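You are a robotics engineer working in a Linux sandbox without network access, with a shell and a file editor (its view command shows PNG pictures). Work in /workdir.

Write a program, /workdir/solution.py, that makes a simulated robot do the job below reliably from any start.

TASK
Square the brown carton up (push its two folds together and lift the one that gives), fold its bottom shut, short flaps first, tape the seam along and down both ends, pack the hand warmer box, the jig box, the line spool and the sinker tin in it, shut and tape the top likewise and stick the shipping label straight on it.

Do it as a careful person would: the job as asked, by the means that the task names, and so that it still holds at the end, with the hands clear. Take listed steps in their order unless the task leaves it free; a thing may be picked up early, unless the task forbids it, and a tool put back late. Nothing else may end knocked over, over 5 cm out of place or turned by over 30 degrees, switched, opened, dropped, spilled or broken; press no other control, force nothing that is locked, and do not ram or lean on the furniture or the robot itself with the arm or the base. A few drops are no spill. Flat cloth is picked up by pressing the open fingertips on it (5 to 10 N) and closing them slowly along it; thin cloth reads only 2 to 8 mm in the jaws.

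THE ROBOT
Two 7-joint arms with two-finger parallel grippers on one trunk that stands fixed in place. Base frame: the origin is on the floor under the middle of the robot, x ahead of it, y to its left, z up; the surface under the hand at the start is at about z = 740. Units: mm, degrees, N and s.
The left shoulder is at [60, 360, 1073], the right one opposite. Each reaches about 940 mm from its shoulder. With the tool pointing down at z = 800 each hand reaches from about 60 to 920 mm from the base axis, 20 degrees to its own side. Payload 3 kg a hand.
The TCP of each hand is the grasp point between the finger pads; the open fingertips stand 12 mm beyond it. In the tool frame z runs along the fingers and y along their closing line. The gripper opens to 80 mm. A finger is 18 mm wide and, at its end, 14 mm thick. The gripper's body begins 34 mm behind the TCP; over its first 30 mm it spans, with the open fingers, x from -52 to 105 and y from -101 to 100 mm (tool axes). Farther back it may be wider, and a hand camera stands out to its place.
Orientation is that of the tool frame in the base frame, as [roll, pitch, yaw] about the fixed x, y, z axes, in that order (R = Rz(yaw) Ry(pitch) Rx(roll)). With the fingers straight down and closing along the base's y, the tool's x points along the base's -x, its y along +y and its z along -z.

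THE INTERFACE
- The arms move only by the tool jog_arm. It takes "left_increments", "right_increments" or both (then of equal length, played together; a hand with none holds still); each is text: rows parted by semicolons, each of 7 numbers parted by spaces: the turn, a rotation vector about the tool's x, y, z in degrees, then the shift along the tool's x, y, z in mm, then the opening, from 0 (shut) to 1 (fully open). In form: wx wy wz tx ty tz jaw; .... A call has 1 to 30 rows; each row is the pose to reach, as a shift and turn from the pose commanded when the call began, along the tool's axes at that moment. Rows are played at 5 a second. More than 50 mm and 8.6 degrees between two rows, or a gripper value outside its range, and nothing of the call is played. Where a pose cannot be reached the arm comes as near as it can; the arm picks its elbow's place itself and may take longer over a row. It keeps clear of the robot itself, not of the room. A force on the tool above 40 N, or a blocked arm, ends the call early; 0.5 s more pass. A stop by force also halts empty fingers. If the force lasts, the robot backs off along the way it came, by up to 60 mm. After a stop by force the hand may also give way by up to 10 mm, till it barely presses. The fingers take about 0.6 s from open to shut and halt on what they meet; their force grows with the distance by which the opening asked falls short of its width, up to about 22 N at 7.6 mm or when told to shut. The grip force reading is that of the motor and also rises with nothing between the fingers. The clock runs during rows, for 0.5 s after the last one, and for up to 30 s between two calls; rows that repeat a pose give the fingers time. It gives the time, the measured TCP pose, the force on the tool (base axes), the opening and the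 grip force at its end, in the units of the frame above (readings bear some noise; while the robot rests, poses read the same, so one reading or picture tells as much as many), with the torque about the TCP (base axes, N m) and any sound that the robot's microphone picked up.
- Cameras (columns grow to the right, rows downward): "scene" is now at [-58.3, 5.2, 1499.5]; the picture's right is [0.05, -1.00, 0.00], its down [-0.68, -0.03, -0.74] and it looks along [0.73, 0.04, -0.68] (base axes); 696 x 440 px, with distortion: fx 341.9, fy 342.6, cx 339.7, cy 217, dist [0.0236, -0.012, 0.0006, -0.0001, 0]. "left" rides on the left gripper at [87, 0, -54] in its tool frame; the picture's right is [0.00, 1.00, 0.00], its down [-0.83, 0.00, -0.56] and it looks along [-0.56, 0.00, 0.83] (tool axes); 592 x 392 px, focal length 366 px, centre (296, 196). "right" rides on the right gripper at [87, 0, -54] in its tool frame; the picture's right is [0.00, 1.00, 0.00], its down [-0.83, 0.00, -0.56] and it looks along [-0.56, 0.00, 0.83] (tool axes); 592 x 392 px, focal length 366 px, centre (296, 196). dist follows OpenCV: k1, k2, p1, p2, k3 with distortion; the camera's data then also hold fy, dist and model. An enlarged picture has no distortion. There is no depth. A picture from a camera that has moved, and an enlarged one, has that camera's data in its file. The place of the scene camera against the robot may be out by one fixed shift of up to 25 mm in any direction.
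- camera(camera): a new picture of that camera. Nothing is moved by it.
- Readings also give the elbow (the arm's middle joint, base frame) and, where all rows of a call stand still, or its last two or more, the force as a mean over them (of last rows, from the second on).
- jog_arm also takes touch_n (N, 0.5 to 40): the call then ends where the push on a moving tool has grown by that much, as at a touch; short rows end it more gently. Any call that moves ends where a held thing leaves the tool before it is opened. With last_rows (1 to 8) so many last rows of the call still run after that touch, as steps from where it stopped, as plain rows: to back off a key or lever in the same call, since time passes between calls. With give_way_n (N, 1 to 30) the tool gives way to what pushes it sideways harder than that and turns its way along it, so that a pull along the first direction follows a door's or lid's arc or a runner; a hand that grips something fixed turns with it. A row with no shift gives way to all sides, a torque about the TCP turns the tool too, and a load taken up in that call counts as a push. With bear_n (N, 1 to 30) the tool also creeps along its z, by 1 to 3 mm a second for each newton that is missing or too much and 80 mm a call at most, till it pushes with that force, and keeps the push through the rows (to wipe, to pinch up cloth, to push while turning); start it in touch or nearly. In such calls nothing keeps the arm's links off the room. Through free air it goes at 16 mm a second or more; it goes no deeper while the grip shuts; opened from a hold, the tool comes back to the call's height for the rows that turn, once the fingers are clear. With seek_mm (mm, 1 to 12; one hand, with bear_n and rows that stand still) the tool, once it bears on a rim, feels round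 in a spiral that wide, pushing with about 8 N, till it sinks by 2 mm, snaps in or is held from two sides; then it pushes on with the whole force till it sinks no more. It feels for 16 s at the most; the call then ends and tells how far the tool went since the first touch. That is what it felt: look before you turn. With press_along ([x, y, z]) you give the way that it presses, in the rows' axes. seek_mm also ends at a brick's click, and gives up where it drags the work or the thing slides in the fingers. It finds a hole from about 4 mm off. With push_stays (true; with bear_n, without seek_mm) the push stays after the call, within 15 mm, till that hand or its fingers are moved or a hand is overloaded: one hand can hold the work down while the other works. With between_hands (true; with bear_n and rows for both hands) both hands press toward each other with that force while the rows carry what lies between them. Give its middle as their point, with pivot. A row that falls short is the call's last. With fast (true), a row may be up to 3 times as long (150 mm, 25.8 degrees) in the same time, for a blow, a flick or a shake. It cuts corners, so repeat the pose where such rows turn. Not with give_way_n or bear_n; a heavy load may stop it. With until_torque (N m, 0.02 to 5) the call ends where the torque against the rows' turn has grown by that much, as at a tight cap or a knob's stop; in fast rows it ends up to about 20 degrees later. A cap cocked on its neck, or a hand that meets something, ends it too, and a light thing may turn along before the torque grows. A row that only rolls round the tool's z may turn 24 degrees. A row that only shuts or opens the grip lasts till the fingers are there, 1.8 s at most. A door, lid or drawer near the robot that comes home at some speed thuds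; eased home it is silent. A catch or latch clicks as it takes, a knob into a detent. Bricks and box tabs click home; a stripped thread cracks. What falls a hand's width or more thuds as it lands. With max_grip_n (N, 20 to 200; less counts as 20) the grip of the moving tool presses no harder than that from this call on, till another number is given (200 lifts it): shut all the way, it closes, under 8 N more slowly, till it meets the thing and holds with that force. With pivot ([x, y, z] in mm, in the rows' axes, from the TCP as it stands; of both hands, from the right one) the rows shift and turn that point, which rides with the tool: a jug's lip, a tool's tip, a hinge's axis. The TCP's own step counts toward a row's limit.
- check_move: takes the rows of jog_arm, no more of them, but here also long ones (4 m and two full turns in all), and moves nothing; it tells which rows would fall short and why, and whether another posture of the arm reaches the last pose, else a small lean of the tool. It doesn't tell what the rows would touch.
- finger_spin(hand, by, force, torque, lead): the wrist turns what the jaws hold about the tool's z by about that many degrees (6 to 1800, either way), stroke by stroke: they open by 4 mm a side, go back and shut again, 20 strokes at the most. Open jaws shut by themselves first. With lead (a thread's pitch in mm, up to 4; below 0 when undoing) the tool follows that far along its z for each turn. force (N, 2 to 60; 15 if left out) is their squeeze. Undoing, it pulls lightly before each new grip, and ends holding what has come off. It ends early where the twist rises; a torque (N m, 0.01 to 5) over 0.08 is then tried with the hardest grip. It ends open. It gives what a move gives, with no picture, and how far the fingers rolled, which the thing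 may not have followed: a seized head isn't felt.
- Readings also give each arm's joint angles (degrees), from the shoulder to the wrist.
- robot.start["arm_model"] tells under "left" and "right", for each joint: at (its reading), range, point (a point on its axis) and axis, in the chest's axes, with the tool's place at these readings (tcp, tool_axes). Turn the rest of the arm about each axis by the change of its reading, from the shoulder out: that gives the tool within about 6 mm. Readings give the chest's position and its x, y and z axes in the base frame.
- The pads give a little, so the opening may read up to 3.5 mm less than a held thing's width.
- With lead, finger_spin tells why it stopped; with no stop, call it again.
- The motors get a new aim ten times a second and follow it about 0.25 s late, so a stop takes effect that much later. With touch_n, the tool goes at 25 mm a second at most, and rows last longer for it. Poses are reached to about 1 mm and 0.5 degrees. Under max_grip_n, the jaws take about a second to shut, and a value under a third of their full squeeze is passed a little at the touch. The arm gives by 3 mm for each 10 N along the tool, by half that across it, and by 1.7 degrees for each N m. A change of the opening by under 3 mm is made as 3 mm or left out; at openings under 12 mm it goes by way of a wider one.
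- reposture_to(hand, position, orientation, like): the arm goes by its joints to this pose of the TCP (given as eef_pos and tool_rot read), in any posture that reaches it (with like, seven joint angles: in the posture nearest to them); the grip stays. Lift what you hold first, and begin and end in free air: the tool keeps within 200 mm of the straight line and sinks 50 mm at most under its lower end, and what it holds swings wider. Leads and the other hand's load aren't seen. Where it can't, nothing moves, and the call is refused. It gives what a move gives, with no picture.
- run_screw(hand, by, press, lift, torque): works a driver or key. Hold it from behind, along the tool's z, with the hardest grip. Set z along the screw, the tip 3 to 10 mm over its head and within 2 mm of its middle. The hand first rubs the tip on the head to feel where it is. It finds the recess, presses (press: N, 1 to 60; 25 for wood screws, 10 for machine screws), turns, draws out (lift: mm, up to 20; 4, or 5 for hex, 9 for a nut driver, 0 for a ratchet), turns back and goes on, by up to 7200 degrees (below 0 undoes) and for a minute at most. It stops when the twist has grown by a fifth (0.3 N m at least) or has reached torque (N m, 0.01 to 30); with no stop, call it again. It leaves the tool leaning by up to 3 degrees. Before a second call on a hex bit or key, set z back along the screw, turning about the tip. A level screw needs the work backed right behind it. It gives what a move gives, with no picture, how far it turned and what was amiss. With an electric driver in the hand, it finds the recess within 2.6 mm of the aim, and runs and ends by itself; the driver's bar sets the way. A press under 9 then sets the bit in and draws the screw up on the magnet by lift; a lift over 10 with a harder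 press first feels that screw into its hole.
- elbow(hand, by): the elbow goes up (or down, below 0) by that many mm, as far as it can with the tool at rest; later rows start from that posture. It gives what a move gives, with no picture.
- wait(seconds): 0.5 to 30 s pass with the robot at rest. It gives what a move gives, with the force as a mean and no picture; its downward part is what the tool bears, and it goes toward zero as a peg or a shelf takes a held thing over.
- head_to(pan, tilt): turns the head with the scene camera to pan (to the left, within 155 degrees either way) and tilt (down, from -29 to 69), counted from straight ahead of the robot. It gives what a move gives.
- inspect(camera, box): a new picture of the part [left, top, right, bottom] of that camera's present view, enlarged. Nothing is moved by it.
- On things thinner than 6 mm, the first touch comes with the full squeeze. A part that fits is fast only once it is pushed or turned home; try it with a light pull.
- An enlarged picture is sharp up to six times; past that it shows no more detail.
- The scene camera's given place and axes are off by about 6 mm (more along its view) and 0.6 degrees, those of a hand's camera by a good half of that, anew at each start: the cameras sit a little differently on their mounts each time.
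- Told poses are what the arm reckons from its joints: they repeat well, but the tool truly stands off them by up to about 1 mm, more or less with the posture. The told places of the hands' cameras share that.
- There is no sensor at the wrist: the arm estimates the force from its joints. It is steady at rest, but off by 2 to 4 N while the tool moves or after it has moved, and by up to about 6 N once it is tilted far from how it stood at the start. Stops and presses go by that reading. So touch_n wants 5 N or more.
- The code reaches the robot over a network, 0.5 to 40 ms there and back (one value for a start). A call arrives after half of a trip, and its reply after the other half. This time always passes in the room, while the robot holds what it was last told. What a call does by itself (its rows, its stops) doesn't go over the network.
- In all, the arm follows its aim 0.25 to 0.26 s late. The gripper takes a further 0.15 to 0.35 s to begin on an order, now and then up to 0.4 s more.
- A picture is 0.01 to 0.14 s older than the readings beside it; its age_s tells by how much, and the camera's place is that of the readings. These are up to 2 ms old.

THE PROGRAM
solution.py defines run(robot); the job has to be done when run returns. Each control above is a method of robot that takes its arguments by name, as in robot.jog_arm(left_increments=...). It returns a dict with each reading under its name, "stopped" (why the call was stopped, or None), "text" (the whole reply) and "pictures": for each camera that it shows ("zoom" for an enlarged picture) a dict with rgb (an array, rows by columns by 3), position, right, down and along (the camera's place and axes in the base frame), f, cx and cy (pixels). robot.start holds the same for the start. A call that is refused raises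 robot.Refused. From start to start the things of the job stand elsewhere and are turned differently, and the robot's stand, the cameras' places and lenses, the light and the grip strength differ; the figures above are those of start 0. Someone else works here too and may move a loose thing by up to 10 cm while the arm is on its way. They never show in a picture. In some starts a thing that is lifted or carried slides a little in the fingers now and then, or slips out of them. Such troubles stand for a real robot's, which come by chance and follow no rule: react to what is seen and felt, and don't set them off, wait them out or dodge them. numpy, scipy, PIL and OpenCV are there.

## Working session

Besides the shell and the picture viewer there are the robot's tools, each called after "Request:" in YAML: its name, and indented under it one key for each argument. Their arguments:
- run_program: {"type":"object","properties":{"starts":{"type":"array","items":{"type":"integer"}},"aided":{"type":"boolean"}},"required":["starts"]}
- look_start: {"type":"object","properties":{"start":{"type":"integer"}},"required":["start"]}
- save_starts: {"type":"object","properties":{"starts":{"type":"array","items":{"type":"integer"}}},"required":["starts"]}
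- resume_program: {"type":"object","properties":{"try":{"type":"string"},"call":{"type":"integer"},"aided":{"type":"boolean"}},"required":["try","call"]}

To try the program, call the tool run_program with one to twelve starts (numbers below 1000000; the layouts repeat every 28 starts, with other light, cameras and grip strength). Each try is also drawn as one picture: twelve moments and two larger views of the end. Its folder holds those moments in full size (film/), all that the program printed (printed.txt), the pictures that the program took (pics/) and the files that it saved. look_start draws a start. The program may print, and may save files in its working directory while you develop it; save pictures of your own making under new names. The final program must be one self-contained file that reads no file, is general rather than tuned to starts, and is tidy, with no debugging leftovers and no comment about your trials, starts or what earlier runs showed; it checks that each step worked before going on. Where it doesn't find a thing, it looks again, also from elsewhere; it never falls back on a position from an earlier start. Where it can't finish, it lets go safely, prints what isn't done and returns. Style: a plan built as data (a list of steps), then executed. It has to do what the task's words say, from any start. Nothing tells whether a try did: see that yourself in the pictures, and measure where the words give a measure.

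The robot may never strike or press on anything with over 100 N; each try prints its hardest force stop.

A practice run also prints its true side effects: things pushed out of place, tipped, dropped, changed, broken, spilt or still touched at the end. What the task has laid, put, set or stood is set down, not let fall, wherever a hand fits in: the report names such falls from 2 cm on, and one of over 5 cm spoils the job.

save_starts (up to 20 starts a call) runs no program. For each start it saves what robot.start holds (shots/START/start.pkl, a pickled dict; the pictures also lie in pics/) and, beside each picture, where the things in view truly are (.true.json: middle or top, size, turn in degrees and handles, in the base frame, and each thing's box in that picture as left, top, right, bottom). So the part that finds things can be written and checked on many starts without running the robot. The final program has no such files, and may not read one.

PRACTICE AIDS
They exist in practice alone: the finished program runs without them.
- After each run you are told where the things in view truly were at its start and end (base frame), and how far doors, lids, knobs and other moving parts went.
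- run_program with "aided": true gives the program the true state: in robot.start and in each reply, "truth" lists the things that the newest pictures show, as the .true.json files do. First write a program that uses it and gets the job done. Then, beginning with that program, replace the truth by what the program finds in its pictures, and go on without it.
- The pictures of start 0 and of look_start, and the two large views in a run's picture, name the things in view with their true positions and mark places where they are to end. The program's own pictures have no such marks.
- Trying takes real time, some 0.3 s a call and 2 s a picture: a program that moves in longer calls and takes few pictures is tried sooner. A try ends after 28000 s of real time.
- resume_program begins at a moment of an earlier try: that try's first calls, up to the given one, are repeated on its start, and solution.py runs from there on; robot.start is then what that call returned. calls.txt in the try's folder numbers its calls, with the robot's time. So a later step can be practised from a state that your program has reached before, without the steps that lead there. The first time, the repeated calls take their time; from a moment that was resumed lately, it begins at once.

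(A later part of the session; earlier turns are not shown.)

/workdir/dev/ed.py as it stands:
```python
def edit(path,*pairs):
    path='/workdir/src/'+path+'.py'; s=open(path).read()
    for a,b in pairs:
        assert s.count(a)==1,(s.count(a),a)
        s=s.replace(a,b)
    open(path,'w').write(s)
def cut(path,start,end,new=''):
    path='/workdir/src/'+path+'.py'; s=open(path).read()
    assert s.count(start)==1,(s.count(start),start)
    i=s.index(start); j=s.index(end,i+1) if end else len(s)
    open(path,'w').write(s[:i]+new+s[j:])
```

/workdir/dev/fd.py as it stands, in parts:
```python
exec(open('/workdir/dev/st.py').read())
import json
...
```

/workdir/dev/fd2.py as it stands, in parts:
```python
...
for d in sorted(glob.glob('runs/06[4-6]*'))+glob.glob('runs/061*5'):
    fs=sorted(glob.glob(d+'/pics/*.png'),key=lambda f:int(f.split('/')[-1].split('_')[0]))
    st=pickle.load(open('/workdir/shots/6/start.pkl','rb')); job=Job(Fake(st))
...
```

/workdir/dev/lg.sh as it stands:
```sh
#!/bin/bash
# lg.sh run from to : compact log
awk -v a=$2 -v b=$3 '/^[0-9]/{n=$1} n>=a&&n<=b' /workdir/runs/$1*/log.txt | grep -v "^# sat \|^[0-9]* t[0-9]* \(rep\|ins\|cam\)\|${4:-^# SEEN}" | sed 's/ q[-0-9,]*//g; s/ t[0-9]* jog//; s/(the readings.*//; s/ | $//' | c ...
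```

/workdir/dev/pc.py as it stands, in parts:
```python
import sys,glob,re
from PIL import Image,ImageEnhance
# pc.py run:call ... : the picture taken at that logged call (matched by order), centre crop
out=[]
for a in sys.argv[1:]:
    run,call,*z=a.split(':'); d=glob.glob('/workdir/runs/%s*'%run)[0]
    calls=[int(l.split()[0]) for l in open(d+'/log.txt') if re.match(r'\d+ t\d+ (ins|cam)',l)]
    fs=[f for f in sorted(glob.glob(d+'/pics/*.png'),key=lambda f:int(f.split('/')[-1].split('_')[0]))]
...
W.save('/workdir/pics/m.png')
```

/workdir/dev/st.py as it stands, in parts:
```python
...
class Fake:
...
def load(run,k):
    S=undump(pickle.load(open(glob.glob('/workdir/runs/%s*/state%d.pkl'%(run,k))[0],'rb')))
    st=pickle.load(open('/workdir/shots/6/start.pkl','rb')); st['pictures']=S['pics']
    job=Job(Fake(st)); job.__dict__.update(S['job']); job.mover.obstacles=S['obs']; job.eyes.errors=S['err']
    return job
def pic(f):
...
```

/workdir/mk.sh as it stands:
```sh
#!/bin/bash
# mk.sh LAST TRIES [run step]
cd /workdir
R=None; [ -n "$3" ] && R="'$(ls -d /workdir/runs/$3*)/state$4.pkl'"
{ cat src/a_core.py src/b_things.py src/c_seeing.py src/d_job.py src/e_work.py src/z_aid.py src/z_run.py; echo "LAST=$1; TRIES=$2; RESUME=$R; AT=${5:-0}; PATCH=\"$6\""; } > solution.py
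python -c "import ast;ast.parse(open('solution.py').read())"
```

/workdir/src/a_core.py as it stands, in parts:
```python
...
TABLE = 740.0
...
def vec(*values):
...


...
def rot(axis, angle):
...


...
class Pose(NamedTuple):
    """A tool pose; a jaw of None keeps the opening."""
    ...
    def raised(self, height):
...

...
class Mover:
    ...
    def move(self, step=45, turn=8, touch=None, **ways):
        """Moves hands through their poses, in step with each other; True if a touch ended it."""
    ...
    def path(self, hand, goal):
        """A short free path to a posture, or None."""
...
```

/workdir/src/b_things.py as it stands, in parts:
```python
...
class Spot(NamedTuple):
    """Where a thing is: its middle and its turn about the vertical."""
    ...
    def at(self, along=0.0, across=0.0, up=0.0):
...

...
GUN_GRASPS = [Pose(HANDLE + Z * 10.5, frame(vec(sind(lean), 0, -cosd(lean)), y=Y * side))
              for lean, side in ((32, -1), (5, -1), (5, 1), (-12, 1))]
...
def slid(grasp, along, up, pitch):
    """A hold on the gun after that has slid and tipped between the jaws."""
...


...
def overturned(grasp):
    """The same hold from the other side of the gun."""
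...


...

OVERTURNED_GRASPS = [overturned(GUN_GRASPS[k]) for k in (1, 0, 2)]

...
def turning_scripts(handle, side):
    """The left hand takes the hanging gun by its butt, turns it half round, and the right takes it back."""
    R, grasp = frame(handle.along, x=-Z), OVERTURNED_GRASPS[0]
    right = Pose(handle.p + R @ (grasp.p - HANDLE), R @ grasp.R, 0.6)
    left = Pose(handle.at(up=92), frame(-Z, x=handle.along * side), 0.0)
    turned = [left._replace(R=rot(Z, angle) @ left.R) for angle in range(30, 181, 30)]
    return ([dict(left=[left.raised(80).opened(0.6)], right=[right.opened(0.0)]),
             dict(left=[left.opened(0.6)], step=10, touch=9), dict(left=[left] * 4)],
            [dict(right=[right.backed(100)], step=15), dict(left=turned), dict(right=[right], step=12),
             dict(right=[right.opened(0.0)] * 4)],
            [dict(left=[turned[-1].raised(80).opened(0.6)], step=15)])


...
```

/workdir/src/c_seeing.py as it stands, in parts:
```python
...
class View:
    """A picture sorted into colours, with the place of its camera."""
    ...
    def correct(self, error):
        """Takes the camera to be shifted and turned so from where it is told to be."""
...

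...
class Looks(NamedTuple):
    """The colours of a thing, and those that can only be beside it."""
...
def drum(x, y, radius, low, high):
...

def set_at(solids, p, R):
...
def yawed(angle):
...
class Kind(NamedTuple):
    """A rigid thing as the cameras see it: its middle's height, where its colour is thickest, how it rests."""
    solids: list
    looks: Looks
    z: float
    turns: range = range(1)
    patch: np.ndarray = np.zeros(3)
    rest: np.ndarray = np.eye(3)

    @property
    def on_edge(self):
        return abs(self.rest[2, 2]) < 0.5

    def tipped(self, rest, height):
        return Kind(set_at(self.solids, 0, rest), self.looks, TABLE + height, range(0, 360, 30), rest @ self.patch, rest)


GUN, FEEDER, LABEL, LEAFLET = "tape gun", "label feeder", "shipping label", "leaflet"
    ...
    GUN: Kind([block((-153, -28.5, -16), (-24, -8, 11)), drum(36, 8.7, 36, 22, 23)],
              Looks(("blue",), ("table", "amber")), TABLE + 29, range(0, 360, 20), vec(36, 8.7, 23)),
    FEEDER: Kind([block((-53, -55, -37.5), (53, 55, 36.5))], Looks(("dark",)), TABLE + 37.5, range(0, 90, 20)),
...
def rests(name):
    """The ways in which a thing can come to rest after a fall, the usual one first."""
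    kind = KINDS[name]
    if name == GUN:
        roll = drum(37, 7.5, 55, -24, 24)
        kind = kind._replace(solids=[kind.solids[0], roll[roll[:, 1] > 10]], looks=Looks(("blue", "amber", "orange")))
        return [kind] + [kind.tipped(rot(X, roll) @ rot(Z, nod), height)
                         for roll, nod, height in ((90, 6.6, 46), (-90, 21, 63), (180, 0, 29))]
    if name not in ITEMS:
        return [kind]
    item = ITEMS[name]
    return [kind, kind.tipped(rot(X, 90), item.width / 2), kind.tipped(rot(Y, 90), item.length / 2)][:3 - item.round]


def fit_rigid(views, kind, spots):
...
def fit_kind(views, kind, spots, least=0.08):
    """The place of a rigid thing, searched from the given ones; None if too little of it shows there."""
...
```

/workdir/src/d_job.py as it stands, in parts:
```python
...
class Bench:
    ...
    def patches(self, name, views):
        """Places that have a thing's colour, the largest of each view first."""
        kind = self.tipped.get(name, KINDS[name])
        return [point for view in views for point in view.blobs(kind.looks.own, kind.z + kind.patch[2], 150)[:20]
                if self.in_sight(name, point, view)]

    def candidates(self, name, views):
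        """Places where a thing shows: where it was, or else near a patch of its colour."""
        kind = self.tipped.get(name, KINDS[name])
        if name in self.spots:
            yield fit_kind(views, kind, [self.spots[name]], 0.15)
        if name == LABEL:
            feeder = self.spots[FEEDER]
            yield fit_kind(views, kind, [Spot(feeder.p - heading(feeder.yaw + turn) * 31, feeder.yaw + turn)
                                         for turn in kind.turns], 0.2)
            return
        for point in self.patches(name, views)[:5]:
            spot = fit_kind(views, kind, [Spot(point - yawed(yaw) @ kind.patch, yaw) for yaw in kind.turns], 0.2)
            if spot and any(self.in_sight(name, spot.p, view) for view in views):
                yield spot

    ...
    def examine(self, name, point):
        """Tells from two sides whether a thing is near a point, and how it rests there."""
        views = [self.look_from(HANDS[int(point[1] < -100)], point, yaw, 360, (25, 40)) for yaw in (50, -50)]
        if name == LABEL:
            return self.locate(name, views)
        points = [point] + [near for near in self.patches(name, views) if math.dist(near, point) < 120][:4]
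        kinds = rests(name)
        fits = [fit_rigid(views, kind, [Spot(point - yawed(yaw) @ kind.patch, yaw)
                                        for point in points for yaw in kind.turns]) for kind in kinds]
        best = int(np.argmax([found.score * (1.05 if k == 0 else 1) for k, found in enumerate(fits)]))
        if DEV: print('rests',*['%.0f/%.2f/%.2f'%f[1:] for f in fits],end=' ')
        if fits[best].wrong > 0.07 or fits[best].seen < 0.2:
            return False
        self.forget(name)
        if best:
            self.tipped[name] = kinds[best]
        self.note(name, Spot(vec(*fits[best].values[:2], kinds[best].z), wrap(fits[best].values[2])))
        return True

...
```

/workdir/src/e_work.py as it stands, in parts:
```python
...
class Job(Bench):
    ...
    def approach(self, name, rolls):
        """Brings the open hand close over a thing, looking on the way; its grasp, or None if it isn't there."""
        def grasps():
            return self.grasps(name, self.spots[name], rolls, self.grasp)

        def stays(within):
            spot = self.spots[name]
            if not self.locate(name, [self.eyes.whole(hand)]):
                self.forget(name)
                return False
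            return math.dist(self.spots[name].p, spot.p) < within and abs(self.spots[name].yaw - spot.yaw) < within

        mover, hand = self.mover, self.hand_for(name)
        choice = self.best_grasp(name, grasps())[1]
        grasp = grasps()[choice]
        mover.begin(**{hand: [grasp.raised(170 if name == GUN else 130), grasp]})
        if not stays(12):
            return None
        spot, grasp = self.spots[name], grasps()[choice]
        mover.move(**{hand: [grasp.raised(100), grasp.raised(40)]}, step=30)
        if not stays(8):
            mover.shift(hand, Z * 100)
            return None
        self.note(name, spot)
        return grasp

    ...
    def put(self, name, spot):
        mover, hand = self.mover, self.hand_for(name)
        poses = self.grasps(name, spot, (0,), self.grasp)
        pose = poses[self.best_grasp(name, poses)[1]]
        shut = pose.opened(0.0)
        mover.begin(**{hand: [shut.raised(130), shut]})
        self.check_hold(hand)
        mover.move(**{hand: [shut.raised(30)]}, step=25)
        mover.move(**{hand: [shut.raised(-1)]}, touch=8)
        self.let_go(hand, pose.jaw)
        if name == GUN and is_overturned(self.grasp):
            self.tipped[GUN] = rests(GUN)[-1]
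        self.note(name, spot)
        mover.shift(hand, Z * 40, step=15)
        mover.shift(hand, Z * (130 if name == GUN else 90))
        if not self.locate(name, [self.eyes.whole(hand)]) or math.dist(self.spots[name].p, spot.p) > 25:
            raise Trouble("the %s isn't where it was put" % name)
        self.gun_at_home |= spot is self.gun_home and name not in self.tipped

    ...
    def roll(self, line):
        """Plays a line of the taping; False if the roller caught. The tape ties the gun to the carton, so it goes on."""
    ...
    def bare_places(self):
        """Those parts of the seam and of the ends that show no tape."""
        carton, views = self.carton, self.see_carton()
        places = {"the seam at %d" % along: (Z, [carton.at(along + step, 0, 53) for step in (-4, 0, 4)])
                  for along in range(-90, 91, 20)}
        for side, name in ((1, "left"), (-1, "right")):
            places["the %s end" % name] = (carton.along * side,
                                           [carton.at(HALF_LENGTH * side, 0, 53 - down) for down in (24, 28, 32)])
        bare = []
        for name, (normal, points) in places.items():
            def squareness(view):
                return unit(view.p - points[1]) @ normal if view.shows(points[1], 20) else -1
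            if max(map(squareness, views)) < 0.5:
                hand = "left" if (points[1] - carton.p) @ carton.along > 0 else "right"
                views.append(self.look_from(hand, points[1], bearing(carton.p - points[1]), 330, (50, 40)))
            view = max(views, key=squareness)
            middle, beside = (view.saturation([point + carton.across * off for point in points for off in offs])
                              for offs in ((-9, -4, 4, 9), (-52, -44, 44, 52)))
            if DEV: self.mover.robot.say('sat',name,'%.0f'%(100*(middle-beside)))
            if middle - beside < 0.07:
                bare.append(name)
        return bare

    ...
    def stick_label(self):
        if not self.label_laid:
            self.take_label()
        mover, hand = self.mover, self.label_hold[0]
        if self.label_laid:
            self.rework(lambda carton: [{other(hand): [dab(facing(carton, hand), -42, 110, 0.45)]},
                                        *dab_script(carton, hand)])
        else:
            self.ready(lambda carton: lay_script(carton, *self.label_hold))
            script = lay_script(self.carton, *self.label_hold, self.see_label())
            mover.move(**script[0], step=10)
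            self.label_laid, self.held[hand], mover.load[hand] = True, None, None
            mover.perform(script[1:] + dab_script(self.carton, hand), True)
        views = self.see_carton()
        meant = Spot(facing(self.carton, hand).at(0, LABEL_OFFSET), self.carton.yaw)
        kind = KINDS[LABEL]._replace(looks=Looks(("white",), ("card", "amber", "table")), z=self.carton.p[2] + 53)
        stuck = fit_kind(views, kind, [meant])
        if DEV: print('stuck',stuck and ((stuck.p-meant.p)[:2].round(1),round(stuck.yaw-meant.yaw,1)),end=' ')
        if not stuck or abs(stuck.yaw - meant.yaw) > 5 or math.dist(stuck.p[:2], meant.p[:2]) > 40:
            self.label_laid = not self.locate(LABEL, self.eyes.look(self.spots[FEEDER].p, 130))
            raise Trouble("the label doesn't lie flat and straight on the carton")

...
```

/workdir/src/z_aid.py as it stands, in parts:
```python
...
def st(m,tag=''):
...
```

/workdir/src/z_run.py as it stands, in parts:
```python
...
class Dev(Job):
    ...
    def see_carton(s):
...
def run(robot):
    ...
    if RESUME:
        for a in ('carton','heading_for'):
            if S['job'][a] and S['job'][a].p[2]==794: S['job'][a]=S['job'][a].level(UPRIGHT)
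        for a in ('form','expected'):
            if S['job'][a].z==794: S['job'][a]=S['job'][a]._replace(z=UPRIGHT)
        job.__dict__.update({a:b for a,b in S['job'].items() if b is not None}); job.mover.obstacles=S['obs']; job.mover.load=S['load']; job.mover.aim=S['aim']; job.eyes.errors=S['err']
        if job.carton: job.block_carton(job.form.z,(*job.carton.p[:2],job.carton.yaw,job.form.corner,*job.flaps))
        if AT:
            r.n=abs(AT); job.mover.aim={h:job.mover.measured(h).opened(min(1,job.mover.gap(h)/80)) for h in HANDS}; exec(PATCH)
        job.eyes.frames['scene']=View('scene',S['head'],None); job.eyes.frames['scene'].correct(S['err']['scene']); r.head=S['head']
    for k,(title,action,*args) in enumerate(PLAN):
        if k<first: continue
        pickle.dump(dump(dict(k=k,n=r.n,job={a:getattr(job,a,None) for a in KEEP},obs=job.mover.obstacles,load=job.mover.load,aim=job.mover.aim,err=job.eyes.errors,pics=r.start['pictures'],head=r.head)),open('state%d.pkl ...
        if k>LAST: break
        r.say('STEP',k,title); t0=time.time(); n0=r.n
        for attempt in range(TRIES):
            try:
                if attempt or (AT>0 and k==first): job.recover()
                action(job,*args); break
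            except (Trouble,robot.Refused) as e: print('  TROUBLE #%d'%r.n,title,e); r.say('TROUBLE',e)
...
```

```bash
cd /workdir && awk '/^[0-9]/{n=$1} n>=580&&n<=626' runs/064_start8/log.txt | grep -v " rep \| ins \| cam " | sed 's/ q[-0-9,]*//g; s/hardest press[^/]*//' | cut -c1-150
```

```text
580 t981 jog r2 | L 580,8,858 F-0,-0,17 g47 R 670,-186,987 F-2,1,-6 g22 | 
581 t983 jog r7 | L 580,8,858 F-1,1,18 g47 R 659,-165,988 F-0,-3,-5 g22 | 
582 t985 jog r8 | L 580,8,858 F-2,1,19 g47 R 660,-166,1025 F1,-3,-4 g22 | 
583 t989 jog r14 | L 580,8,858 F-1,1,18 g48 R 646,-141,1047 F3,-9,4 g23 | 
584 t991 jog r8 | L 580,8,858 F-2,2,18 g48 R 679,-203,1008 F3,-7,-4 g28 | 
# MOVED hand warmer box 596.0 11.0 764.0 44.0
585 t992 jog r2 | L 580,8,858 F-2,1,18 g48 R 678,-202,1016 F4,-8,-5 g28 | 
586 t993 jog r2 | L 580,8,858 F-2,2,18 g48 R 673,-194,1008 F6,-10,-4 g30 | 
587 t994 jog r2 | L 579,9,858 F-2,3,19 g48 R 673,-192,1015 F5,-9,-6 g30 | 
# MOVED hand warmer box 587.0 35.0 764.0 34.0
# MOVED jig box 591.0 -89.0 760.0 -144.0
# MOVED line spool 541.0 -35.0 758.0 135.0
# MOVED sinker tin 635.0 -18.0 759.0 177.0
588 t995 jog l4 | L 580,9,885 F0,1,1 g48 R 671,-188,1016 F-0,-2,-6 g27 | 
# MOVED hand warmer box 647.0 70.0 764.0 8.0
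# MOVED jig box 598.0 -44.0 760.0 -170.0
# MOVED line spool 578.0 26.0 758.0 109.0
# MOVED sinker tin 668.0 2.0 759.0 150.0
589 t998 jog l13 | L 634,41,892 F-4,0,4 g0 R 670,-187,1016 F-2,2,-4 g22 | 
590 t999 jog l3 | L 635,41,883 F-4,0,26 g0 R 670,-187,1017 F-2,2,-4 g22 | 
# MOVED hand warmer box 643.0 71.0 764.0 6.0
# MOVED jig box 590.0 -41.0 760.0 -172.0
# MOVED line spool 572.0 29.0 757.0 108.0
# MOVED sinker tin 661.0 2.0 759.0 148.0
591 t1001 jog l6 | L 636,42,862 F1,1,17 g0 R 670,-187,1016 F-1,1,-5 g22 | 
592 t1003 jog r7 | L 636,42,861 F1,2,17 g0 R 644,-139,1008 F1,-5,-5 g23 | 
593 t1005 jog r9 | L 636,42,861 F1,1,16 g0 R 611,-73,1002 F-0,1,-5 g22 | 
594 t1010 jog r30 | L 638,44,863 F-2,-4,8 g0 R 538,84,1013 F-0,-12,-1 g34 | the left forearm leant on something, up to 33 N / / stopped in row 22 (rig
# MOVED hand warmer box 645.0 75.0 764.0 7.0
# MOVED jig box 593.0 -37.0 760.0 -171.0
# MOVED line spool 575.0 32.0 758.0 108.0
# MOVED sinker tin 664.0 7.0 759.0 149.0
595 t1011 jog r12 | L 641,49,863 F-4,-2,8 g0 R 530,98,992 F-5,-12,-5 g37 | the left forearm leant on something, up to 29 N / / stopped in row 3 (right
# MOVED jig box 596.0 -36.0 760.0 -171.0
596 t1012 jog r19 | L 643,52,864 F-2,-2,7 g0 R 530,97,990 F-6,-12,-3 g33 | the left forearm leant on something, up to 28 N / / stopped in row 3 (left 
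# MOVED jig box 598.0 -40.0 760.0 -170.0
# MOVED line spool 578.0 30.0 757.0 109.0
# MOVED sinker tin 667.0 6.0 759.0 150.0
597 t1017 jog r18 | L 642,50,864 F1,2,7 g0 R 517,112,967 F-3,2,-4 g22 | the left forearm leant on something, up to 21 N / 
598 t1020 jog r13 | L 643,50,865 F-0,2,4 g0 R 519,100,972 F-15,8,-10 g22 | the left forearm leant on something, up to 12 N / 
599 t1024 jog r20 | L 642,50,864 F0,1,6 g0 R 482,178,944 F-3,-1,-4 g22 | the left forearm leant on something, up to 12 N / 
600 t1026 jog l3 | L 656,54,969 F-1,1,0 g0 R 482,178,944 F-2,1,-5 g22 | 
610 t1044 jog r5 | L 466,383,1199 F-1,-1,-0 g0 R 622,-662,806 F-1,1,-3 g22 | 
611 t1047 jog r1 | L 466,383,1199 F-1,-2,0 g0 R 622,-661,779 F-2,-0,-1 g22 | / stopped in row 1 (right hand): the force on the tool changed by as much
612 t1048 jog r4 | L 466,383,1199 F-1,-2,0 g0 R 622,-661,779 F-2,0,1 g48 | 
# SEEN tape gun [-1.9 -0.   0. ] -0.3
613 t1050 jog r3 | L 466,382,1199 F-0,-1,-0 g0 R 621,-662,819 F-2,1,-1 g48 | 
614 t1051 jog r3 | L 466,382,1199 F-1,-1,1 g0 R 621,-661,949 F-3,-1,1 g48 | 
# SEEN tape gun [-0.2  0.4  0. ] -0.3
# fit 105974 0.91 0.001
#   C 623 16 82 89 46 92 56 89 err [-1.2 -1. ] -0.2 in=624,17,748/-98
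# sat the seam at -90 12
# sat the seam at -70 -0
# sat the seam at -50 -12
# sat the seam at -30 4
# sat the seam at -10 -2
# sat the seam at 10 0
# sat the seam at 30 0
# sat the seam at 50 0
# sat the seam at 70 0
# sat the seam at 90 -0
# sat the left end 1
# sat the right end 25
# TROUBLE there is no tape on the seam at -70, the seam at -50, the seam at -30, the seam at -10, the seam at 10, the seam at 30, the seam at 50, the 
626 t1065 jog l4 | L 466,383,1199 F0,-0,1 g40 R 726,-279,1001 F-1,-2,0 g48 | 
```

```bash
cd /workdir && python dev/pc.py 064_start8:625:0.5 064_start8:620:0.5 064_start8:622:0.5; grep "^62[0-5] " runs/064_start8/log.txt | cut -c1-80
```

```text
625 680_right.png; 620 675_zoom.png; 622 677_zoom.png; 620 t0 ins {'camera': 'scene', 'box': [198, 125, 455, 322]} |  | 2.24 times; it 
621 t0 ins {'camera': 'left', 'box': [108, 59, 470, 338]} |  | 1.41 times; it ha
622 t0 ins {'camera': 'right', 'box': [114, 49, 484, 334]} |  | 1.38 times; it h
623 t1061 rep r q-7,2,3,108,3,73,-98 d5 | L 466,383,1199 F1,-0,1 g0 R 619,-384,1
624 t1063 rep r q-22,33,32,88,-2,69,-110 d0 | L 466,383,1199 F0,-1,1 g0 R 726,-2
625 t0 cam {'camera': 'right'} |  | taken
```

View /workdir/pics/m.png

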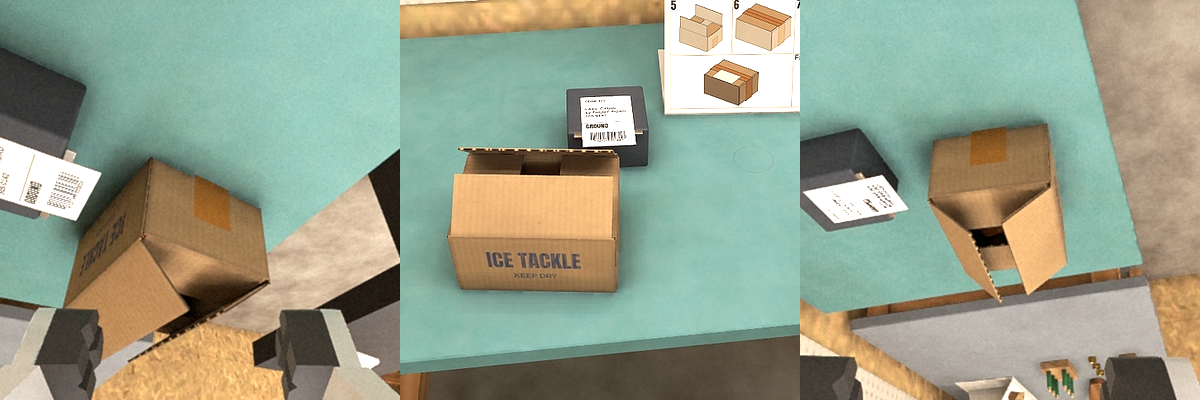

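```bash
cd /workdir && cat > /tmp/e5.py <<'EOF'
import sys; sys.path.insert(0,'/workdir/dev')
from ed import *
edit('e_work',('''        carton, views = self.carton, self.see_carton()
''','''        views = self.see_carton()
        carton = self.carton
'''))
edit('z_run',('; exec(PATCH)',''),("r.head=S['head']\n","r.head=S['head']\n        exec(PATCH)\n"))
EOF
python /tmp/e5.py; N=$(python -c "
import pickle
print(pickle.load(open('/workdir/runs/067_start7/state17.pkl','rb'))['n'])"); echo $N; ./mk.sh 17 3 067_start7 17 0 "job.grasp=GUN_GRASPS[1]; print(job.pick_up(GUN,(0,))); job.turn_gun_over(); st(job.mover); job.put_down(GUN); st(job.mover); job.forget(GUN)"
```

```text
461
```

Request:
resume_program:
  try: "067_start7"
  call: 461
  aided: true

```text
start 7: the program ran to its end; ended at 1137 s after 209 calls; force stops 0; side effects: hand warmer box was let fall 3 cm into its place; jig box was let fall 3 cm into its place; picture: runs/072_start7/film.png
truly, at the start (base frame, mm): brown carton middle [700.0, -175.0, 742.0], turned -90.0 degrees; hand warmer box middle [740.0, -1.0, 757.0], turned -17.0 degrees; brown carton inside top [655.0, -175.0, 818.0], turned -90.0 degrees; jig box middle [606.0, 30.0, 753.0], turned -114.0 degrees; line spool middle [702.0, 122.0, 752.0], turned -131.0 degrees; sinker tin middle [656.0, 227.0, 754.0], turned 165.0 degrees; shipping label middle [845.0, 104.0, 815.0], turned -96.0 degrees; brown carton back bottom flap middle [611.0, -325.0, 751.0], turned to 0.0 degrees (shut 90.0, open 0.0); brown carton back wall middle [700.0, -325.0, 751.0], turned to 178.0 degrees (shut 90.0, open 0.0); brown carton front bottom flap middle [611.0, -175.0, 742.0], turned to 0.0 degrees (shut 90.0, open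 0.0); brown carton left bottom flap middle [615.0, -150.0, 748.0], turned to 0.0 degrees (shut 90.0, open 0.0); brown carton left wall middle [700.0, -150.0, 748.0], turned to 2.0 degrees (shut 90.0, open 0.0); brown carton back top flap middle [789.0, -325.0, 751.0], turned to 0.0 degrees (shut 90.0, open 0.0); brown carton front top flap middle [789.0, -175.0, 742.0], turned to 0.0 degrees (shut 90.0, open 0.0); brown carton left top flap middle [785.0, -150.0, 748.0], turned to 0.0 degrees (shut 90.0, open 0.0); label feeder middle [871.0, 102.0, 777.0], turned -96.0 degrees
truly, at the end (base frame, mm): brown carton middle [701.0, -23.0, 792.0], turned -63.0 degrees; jig box middle [651.0, -121.0, 760.0], turned -137.0 degrees; shipping label middle [845.0, 104.0, 815.0], turned -96.0 degrees
truly, parts that move: brown carton back bottom flap turns from 90 (shut) to 0 (open) degrees: 0 at the start, -2.9 to 90.3 on the way, 90 at the end; brown carton back wall turns from 90 (shut) to 0 (open) degrees: 178 at the start, 45 to 178 on the way, 90.4 at the end; brown carton front bottom flap turns from 90 (shut) to 0 (open) degrees: 0 at the start, 0 to 90.3 on the way, 90 at the end; brown carton left bottom flap turns from 90 (shut) to 0 (open) degrees: 0 at the start, 0 to 139 on the way, 89.7 at the end; brown carton left wall turns from 90 (shut) to 0 (open) degrees: 2 at the start, 2 to 135.1 on the way, 89.6 at the end; brown carton back top flap turns from 90 (shut) to 0 (open) degrees: 0 at the start, -87.5 to 90 on the way, 52.9 at the end; brown carton front top flap turns from 90 (shut) to 0 (open) degrees: 0 at the start, -84.6 to 89.1 on the way, 52.5 at the end; brown carton left top flap turns from 90 (shut) to 0 (open) degrees: 0 at the start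, -80.6 to 138.6 on the way, 87.4 at the end
True
 #489 L 600,175,1192 F-2,1,-1 g47.8 R 598,165,1019 F4,1,-1 g21.8
 #500 L 600,175,1192 F0,1,0 g47.8 R 664,-578,950 F-1,0,0 g47.8
rests 1440/0.44/0.31 269/0.18/0.12 -77/0.30/0.25 4836/0.58/0.22 rests 3249/0.42/0.15 3614/0.39/0.09 -2659/0.24/0.31 -1222/0.21/0.22 rests 1181/0.44/0.32 4925/0.38/0.07 1804/0.31/0.16 4441/0.56/0.22 rests 1440/0.44/0.31 283/0.18/0.12 65/0.31/0.25 4967/0.59/0.22 rests 1258/0.44/0.32 803/0.28/0.17 -929/0.10/0.11 11607/0.72/0.02 rests 1421/0.44/0.31 213/0.18/0.12 -158/0.30/0.25 4805/0.58/0.22 rests 3269/0.42/0.15 3645/0.39/0.09 -2590/0.24/0.31 -1246/0.21/0.22 rests 1196/0.44/0.32 4950/0.39/0.07 1831/0.37/0.18 4431/0.57/0.22 rests 246/0.24/0.12 3518/0.35/0.06 -4117/0.19/0.32 -1754/0.31/0.35 rests 352/0.25/0.12 3592/0.36/0.06 -4129/0.19/0.32 -1965/0.18/0.23 rests 238/0.24/0.12 3515/0.36/0.06 -780/0.31/0.32 -1991/0.18/0.23 rests 156/0.24/0.12 3423/0.35/0.06 -779/0.31/0.32 -2030/0.17/0.23 rests 243/0.24/0.12 3523/0.35/0.06 -749/0.31/0.32 -1995/0.18/0.23 rests 222/0.24/0.12 3535/0.35/0.06 -796/0.31/0.32 -1999/0.18/0.23   TROUBLE #658 tape the top the tape gun can't be taken
  TROUBLE #666 tape the top the poses are out of reach
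  TROUBLE #670 tape the top the poses are out of reach
```

```bash
cd /workdir && dev/lg.sh 072 470 670 xxxx | cut -c1-130 | head -90
```

```text
471 r4 | L 467,383,1198 F-1,-1,-1 g80 R 661,-613,807 F-2,-1,-4 g22
472 r4 | L 467,383,1198 F-2,0,0 g80 R 662,-614,907 F-0,0,-4 g22
473 l4 r4 | L 467,383,1198 F-2,0,0 g48 R 662,-613,907 F-1,0,-3 g22
481 l8 | L 599,176,1112 F-1,0,3 g48 R 598,164,1020 F3,-1,-6 g22
482 l4 | L 600,176,1112 F-2,1,2 g22 R 598,164,1020 F4,-0,-5 g22
483 r4 | L 600,175,1111 F-2,-1,2 g22 R 598,165,1020 F2,-1,0 g48
484 r7 | L 600,175,1111 F-1,0,1 g22 R 581,66,1028 F3,1,-1 g48
485 l24 | L 600,175,1112 F-1,1,1 g22 R 581,67,1028 F2,-0,-1 g48
486 r9 | L 600,174,1112 F-1,-0,0 g22 R 598,165,1020 F3,-0,-2 g48
487 r4 | L 600,175,1112 F-2,1,-0 g22 R 598,165,1020 F4,-0,-2 g22
488 l4 | L 600,175,1112 F-1,-1,0 g48 R 598,165,1019 F4,1,-1 g22
489 l6 | L 600,175,1192 F-2,1,-1 g48 R 598,165,1019 F4,1,-1 g22
495 r5 | L 600,175,1192 F-2,0,2 g48 R 665,-577,811 F-0,0,-4 g22
496 r1 | L 600,175,1192 F-2,0,2 g48 R 664,-577,781 F-0,0,-2 g22
497 r4 | L 600,175,1192 F-2,0,2 g48 R 664,-577,781 F0,0,2 g48
# SEEN tape gun [-0.8 -2.1  2. ] -0.5
# MOVED blue tape gun 712.0 -597.0 767.0 -4.0
498 r3 | L 600,175,1192 F-2,2,1 g48 R 665,-577,820 F0,-0,-0 g48
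499 r3 | L 600,175,1192 F0,1,0 g48 R 664,-578,950 F-1,0,0 g48
# SEEN tape gun [11.6 -1.6  2. ] -0.2
# STEP 17 tape the top
# SEEN tape gun [0.  0.4 2. ] -0.4
# SEEN tape gun [12.1 -1.7  2. ] -0.6
# SEEN tape gun [13.3 -1.2  2. ] -0.3
567 r5 | L 508,0,1095 F-0,-1,1 g48 R 679,-576,822 F1,1,2 g48
569 r3 | L 508,-0,1095 F-1,1,2 g48 R 678,-576,922 F1,1,0 g48
# SEEN tape gun [-6.2  9.7 19. ] -3.5
598 r4 | L 466,383,1198 F-0,2,1 g48 R 561,-448,1052 F0,-1,1 g0
601 r2 | L 466,383,1198 F-3,-2,1 g48 R 731,-640,853 F0,1,1 g0
602 r20 | L 466,383,1198 F-3,-2,1 g48 R 741,-565,852 F-0,-1,0 g0
603 r2 | L 466,382,1198 F-2,1,1 g48 R 740,-565,942 F0,0,-0 g0
# SEEN tape gun [-4.8  1.4 19. ] -8.5
610 r2 | L 466,383,1198 F0,-1,0 g48 R 728,-650,853 F1,1,0 g0
611 r20 | L 466,383,1198 F0,0,0 g48 R 744,-576,852 F0,-1,0 g0
612 r2 | L 466,382,1198 F-1,0,1 g48 R 744,-577,942 F0,0,-0 g0
# SEEN tape gun [-4.7  0.2 19. ] -9.3
620 r3 | L 466,383,1199 F-0,-1,0 g48 R 727,-651,852 F0,2,1 g0
621 r20 | L 466,383,1199 F-2,-2,1 g48 R 744,-577,852 F0,0,-0 g0
622 r2 | L 466,382,1199 F-2,-1,1 g48 R 744,-578,942 F0,1,0 g0
# SEEN tape gun [-4.5 -0.5 19. ] -9.5
630 r2 | L 466,382,1199 F-1,-1,1 g48 R 726,-652,852 F0,1,1 g0
631 r20 | L 466,382,1199 F-2,0,1 g48 R 744,-579,852 F1,0,2 g0
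632 r2 | L 466,382,1198 F-2,0,0 g48 R 744,-579,942 F1,-0,1 g0
# SEEN tape gun [-4.9  0.2 19. ] -9.2
640 r2 | L 466,383,1198 F-2,-0,1 g48 R 726,-652,852 F2,-1,0 g0
641 r20 | L 466,383,1198 F-2,-0,1 g48 R 744,-577,852 F1,-0,1 g0
642 r2 | L 466,382,1198 F-1,1,2 g48 R 744,-578,942 F0,-0,0 g0
# SEEN tape gun [-4.3  0.2 19. ] -9.2
650 r2 | L 466,383,1198 F-1,-1,1 g48 R 727,-652,852 F0,1,0 g0
651 r20 | L 466,383,1198 F-1,0,1 g48 R 745,-578,853 F0,1,1 g0
652 r2 | L 466,382,1198 F-0,0,0 g48 R 744,-578,942 F-0,0,1 g0
# SEEN tape gun [-4.7 -0.7 19. ] -9.4
# TROUBLE the tape gun can't be taken
659 r4 | L 466,383,1198 F-1,-1,2 g48 R 700,-508,1111 F0,0,1 g40
# fit 106171 0.90 0.001
#   C 633 -58 117 89 53 89 55 90 err [-0.  -0.4] -0.2 in=633,-58,748/-63
# SEEN shipping label [ 0.6 -0.4  0. ] 0.2
# SEEN shipping label [-0.1 -0.4  0. ] -0.1
# TROUBLE the poses are out of reach
# fit 106330 0.90 0.001
#   C 633 -58 117 89 53 91 55 91 err [-0.  -0.6] -0.2 in=633,-58,748/-63
# SEEN shipping label [ 0.6 -0.5  0. ] 0.2
# SEEN shipping label [-0.1 -0.4  0. ] -0.1
# TROUBLE the poses are out of reach
```

View /workdir/runs/072_start7/film.png

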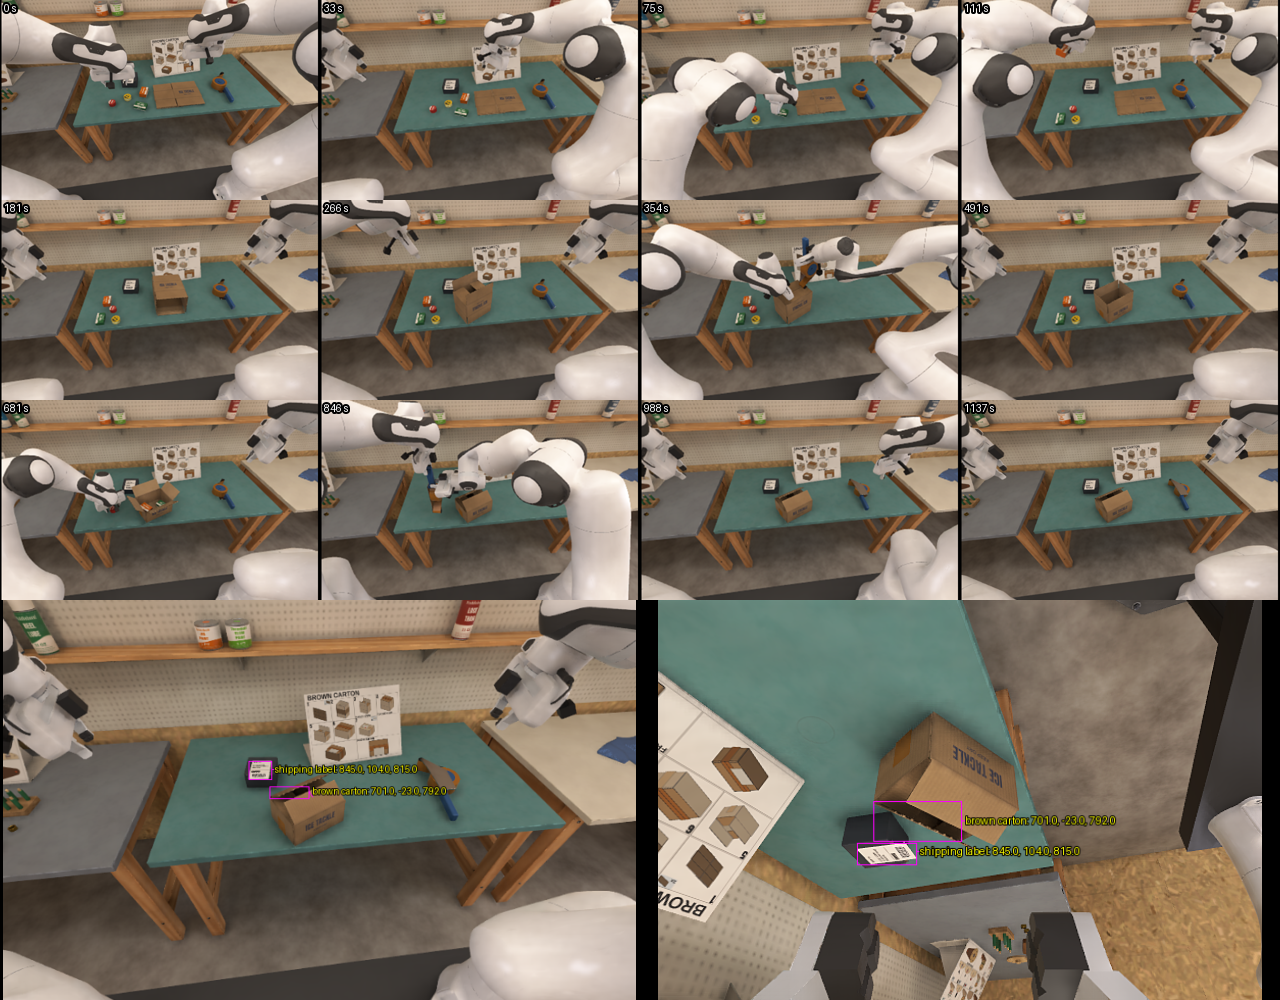

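```bash
cd /workdir && awk '/^[0-9]/{n=$1} n>=499&&n<=600' runs/072_start7/log.txt | grep "cam\|ins\|SEEN" | awk '/^#/{printf "[%s] ",$0; next}{printf "%s:%s ", $1,$5}' | tr -d "'},"; python dev/pc.py 072:500:0.5 072:507:0.5 072:512:0.5 072:566:0.5 072:568:0.5 072:607:0.5
```

```text
500:right [# SEEN tape gun [11.6 -1.6  2. ] -0.2] 507:scene 510:right 514:right 518:right 521:right 522:left 523:right 526:right 529:right 533:right 536:right 539:left 542:left 545:left 547:left 550:right 554:right 558:right [# SEEN tape gun [0.  0.4 2. ] -0.4] 564:right [# SEEN tape gun [12.1 -1.7  2. ] -0.6] 566:right [# SEEN tape gun [13.3 -1.2  2. ] -0.3] 568:right 575:scene 578:right 582:right 586:right 589:right 590:left 591:right 594:right 597:right [# SEEN tape gun [-6.2  9.7 19. ] -3.5] 500 551_right.png; 507 559_zoom.png; 510 562_right.png; 566 619_right.png; 568 621_right.png; 608 662_right.png; 
```

View /workdir/pics/m.png

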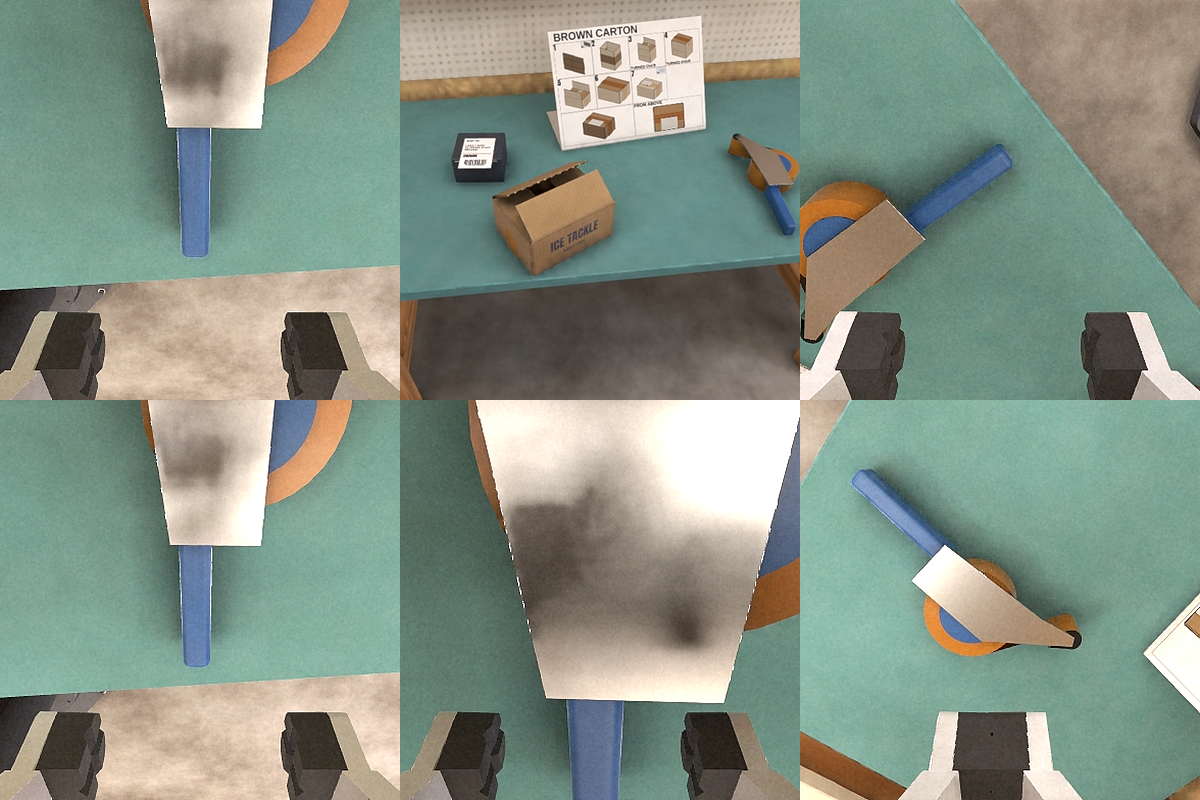

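```bash
cd /workdir && cat > /tmp/e6.py <<'EOF'
import sys; sys.path.insert(0,'/workdir/dev')
from ed import *
edit('c_seeing',
('''    """A rigid thing as the cameras see it: its middle's height, where its colour is thickest, how it rests."""''',
 '''    """A rigid thing as the cameras see it: its middle's height, the middles of its colours, how it rests."""'''),
('''    patch: np.ndarray = np.zeros(3)
''','''    patches: np.ndarray = np.zeros((1, 3))
'''),
('''        return Kind(set_at(self.solids, 0, rest), self.looks, TABLE + height, range(0, 360, 30), rest @ self.patch, rest)
''','''        return Kind(set_at(self.solids, 0, rest), self.looks, TABLE + height, range(0, 360, 20),
                    self.patches @ rest.T, rest)

    def guesses(self, *points):
        """The places that it may have if its colour shows at one of the points."""
        return [Spot(point - yawed(yaw) @ patch, yaw) for point in points for patch in self.patches for yaw in self.turns]
'''),
('''range(0, 360, 20), vec(36, 8.7, 23)),''','''range(0, 360, 20), vec((36, 8.7, 23))),'''),
('''        roll = drum(37, 7.5, 55, -24, 24)
        kind = kind._replace(solids=[kind.solids[0], roll[roll[:, 1] > 10]], looks=Looks(("blue", "amber", "orange")))
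''','''        roll = drum(*ROLLP, -24, 24)
        kind = kind._replace(solids=[kind.solids[0], roll[roll[:, 1] > 10]], looks=Looks(("blue", "amber", "orange")),
                             patches=vec((37, 20, 0), (0, 0, 0), (-94, -18, 0)))
'''))
edit('d_job',
('''kind.z + kind.patch[2], 150)''','''kind.z + kind.patches[0, 2], 150)'''),
('''fit_kind(views, kind, [Spot(point - yawed(yaw) @ kind.patch, yaw) for yaw in kind.turns], 0.2)''','''fit_kind(views, kind, kind.guesses(point), 0.2)'''),
('''math.dist(near, point) < 120][:4]''','''math.dist(near, point) < 170][:4]'''),
('''        fits = [fit_rigid(views, kind, [Spot(point - yawed(yaw) @ kind.patch, yaw)
                                        for point in points for yaw in kind.turns]) for kind in kinds]
''','''        fits = [fit_rigid(views, kind, kind.guesses(*points)) for kind in kinds]
'''))
EOF
python /tmp/e6.py; ./mk.sh 99 4; grep -n "\.patch\b" src/*.py; cat > /tmp/t2.py <<'EOF'
exec(open('/workdir/dev/st.py').read())
import re
def views(run,cs,job):
    d=glob.glob('/workdir/runs/%s*'%run)[0]
    calls=[int(l.split()[0]) for l in open(d+'/log.txt') if re.match(r'\d+ t\d+ (ins|cam)',l)]
    fs=sorted(glob.glob(d+'/pics/*.png'),key=lambda f:int(f.split('/')[-1].split('_')[0]))
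    out=[]
    for c in cs:
        v=View('right',pic(fs[calls.index(c)-len(calls)]),job.eyes.frames['right'].tint); v.correct(job.eyes.errors['right']); out.append(v)
    return out
job=load('067_start7',17); job.eyes.frames['right']=View('right',job.eyes.robot.start['pictures']['right'],None)
T=Spot(vec(712,-597,769),-4)
for ROLLP in ((37,7.5,55),(37,7.5,52),(36,8.7,50),(36,8.7,48)):
    k=rests(GUN)[3]; o=[]
    for cs in ((500,),(566,),(568,),(554,558),(510,514),(518,521)):
        f=fit_rigid(views('072',cs,job),k,[T]); o.append('%s %.2f/%.2f'%((f.values-(712,-597,-4)).round(1),f.seen,f.wrong))
    print(ROLLP,*o)
ROLLP=(36,8.7,50)
for cs in ((554,558),(510,514),(518,521),(594,597),(605,608)):
    try: V=views('072',cs,job)
    except ValueError: continue
    t0=time.time(); pts=job.patches(GUN,V)[:4]
    print(cs,*['%.0f/%.2f/%.2f'%fit_rigid(V,k,k.guesses(*pts))[1:] for k in rests(GUN)],'%.1fs'%(time.time()-t0))
EOF
OMP_NUM_THREADS=1 python /tmp/t2.py
```

```text
(37, 7.5, 55) [12.4 -1.7 -0.3] 0.53/0.00 [13.1 -0.7 -0.1] 0.43/0.00 [1.3 0.7 0.4] 0.12/0.00 [ 0.1  0.3 -0.4] 0.72/0.02 [-0.   0.  -0.3] 0.74/0.02 [ 1.3 -0.4  0.5] 0.69/0.03
(37, 7.5, 52) [12.4 -2.  -0.4] 0.57/0.00 [12.9 -0.5  0. ] 0.46/0.00 [-1.1 -0.2 -0.5] 0.13/0.00 [-0.2 -1.6 -1.8] 0.74/0.02 [-0.7 -1.7 -1.5] 0.75/0.02 [ 2.4 -1.9 -0.4] 0.70/0.02
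(36, 8.7, 50) [12.3 -1.8 -0.3] 0.57/0.00 [12.7 -0.9 -0.2] 0.47/0.00 [-1.5 -0.5 -0.6] 0.13/0.00 [ 0.3 -1.6 -1.8] 0.74/0.02 [ 0.3 -2.  -1.6] 0.76/0.02 [ 3.6 -2.2 -0.3] 0.70/0.02
(36, 8.7, 48) [11.3 -2.3 -0.6] 0.59/0.00 [12.5 -1.3 -0.4] 0.49/0.00 [-3.3 -0.8 -1.1] 0.13/0.00 [ 0.2 -2.9 -2.6] 0.74/0.02 [-0.3 -3.3 -2.5] 0.76/0.02 [ 3.7 -3.1 -0.9] 0.71/0.02
(554, 558) 3504/0.37/0.10 5372/0.41/0.05 -1093/0.12/0.14 11266/0.74/0.02 0.7s
(510, 514) 3253/0.40/0.14 5137/0.39/0.05 641/0.36/0.26 11461/0.76/0.02 0.5s
(518, 521) 2797/0.43/0.09 3995/0.41/0.08 -814/0.30/0.32 10677/0.71/0.02 0.5s
(594, 597) 4119/0.36/0.05 5354/0.41/0.05 2014/0.40/0.17 11146/0.73/0.02 0.7s
(605, 608) 2905/0.38/0.07 5243/0.38/0.06 -513/0.30/0.27 9892/0.66/0.01 0.5s
```

```bash
cd /workdir && cat > /tmp/e7.py <<'EOF'
import sys; sys.path.insert(0,'/workdir/dev')
from ed import *
edit('c_seeing',
('drum(*ROLLP, -24, 24)','drum(37, 7.5, 55, -24, 24)'),
('''        return [kind] + [kind.tipped(rot(X, roll) @ rot(Z, nod), height)
                         for roll, nod, height in ((90, 6.6, 46), (-90, 21, 63), (180, 0, 29))]
''','''        return [kind, kind.tipped(rot(X, 90) @ rot(Z, 6.6), 46), kind.tipped(rot(X, -90) @ rot(Z, 21), 63),
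                kind.tipped(rot(Y, -3) @ rot(X, 180), 28)]
'''))
edit('b_things',
('[overturned(GUN_GRASPS[k]) for k in (1, 0, 2)]','[overturned(slid(GUN_GRASPS[k], -10, -6, 0)) for k in (1, 0, 2)]'),
('left = Pose(handle.at(up=92)','left = Pose(handle.at(up=90)'))
edit('e_work',
('''        if not stays(8):
''','''        if name not in self.tipped and not stays(8):
'''),
('''mover.move(**{hand: [shut.raised(-1)]}, touch=8)''','''mover.move(**{hand: [shut.raised(-8 if name == GUN else -1)]}, touch=8)'''))
EOF
python /tmp/e7.py; ./mk.sh 99 4; sed -i 's/for ROLLP in .*/for ROLLP in (0,):/' /tmp/t2.py; OMP_NUM_THREADS=1 python /tmp/t2.py; ./mk.sh 17 3 067_start7 17 500 "job.forget(GUN); job.gun_at_home=False"
```

```text
0 [ 5.9 -1.2 -0.3] 0.49/0.00 [ 5.8 -0.1 -0.1] 0.40/0.00 [1.1 1.  0.5] 0.12/0.00 [-0.3  0.4  0. ] 0.76/0.00 [-0.1  0.   0. ] 0.77/0.00 [ 1.4 -0.3  0.6] 0.73/0.00
(554, 558) 2394/0.34/0.13 4946/0.39/0.07 -860/0.27/0.21 12446/0.76/0.00 0.7s
(510, 514) 3544/0.41/0.13 4824/0.36/0.06 620/0.33/0.24 12607/0.77/0.00 0.7s
(518, 521) 2560/0.41/0.10 3616/0.39/0.09 -920/0.16/0.19 11850/0.73/0.00 0.6s
(594, 597) 2186/0.35/0.14 4892/0.38/0.07 1848/0.31/0.16 12311/0.75/0.00 0.7s
(605, 608) 2651/0.35/0.08 5031/0.35/0.05 -671/0.31/0.28 10789/0.67/0.00 0.7s
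```

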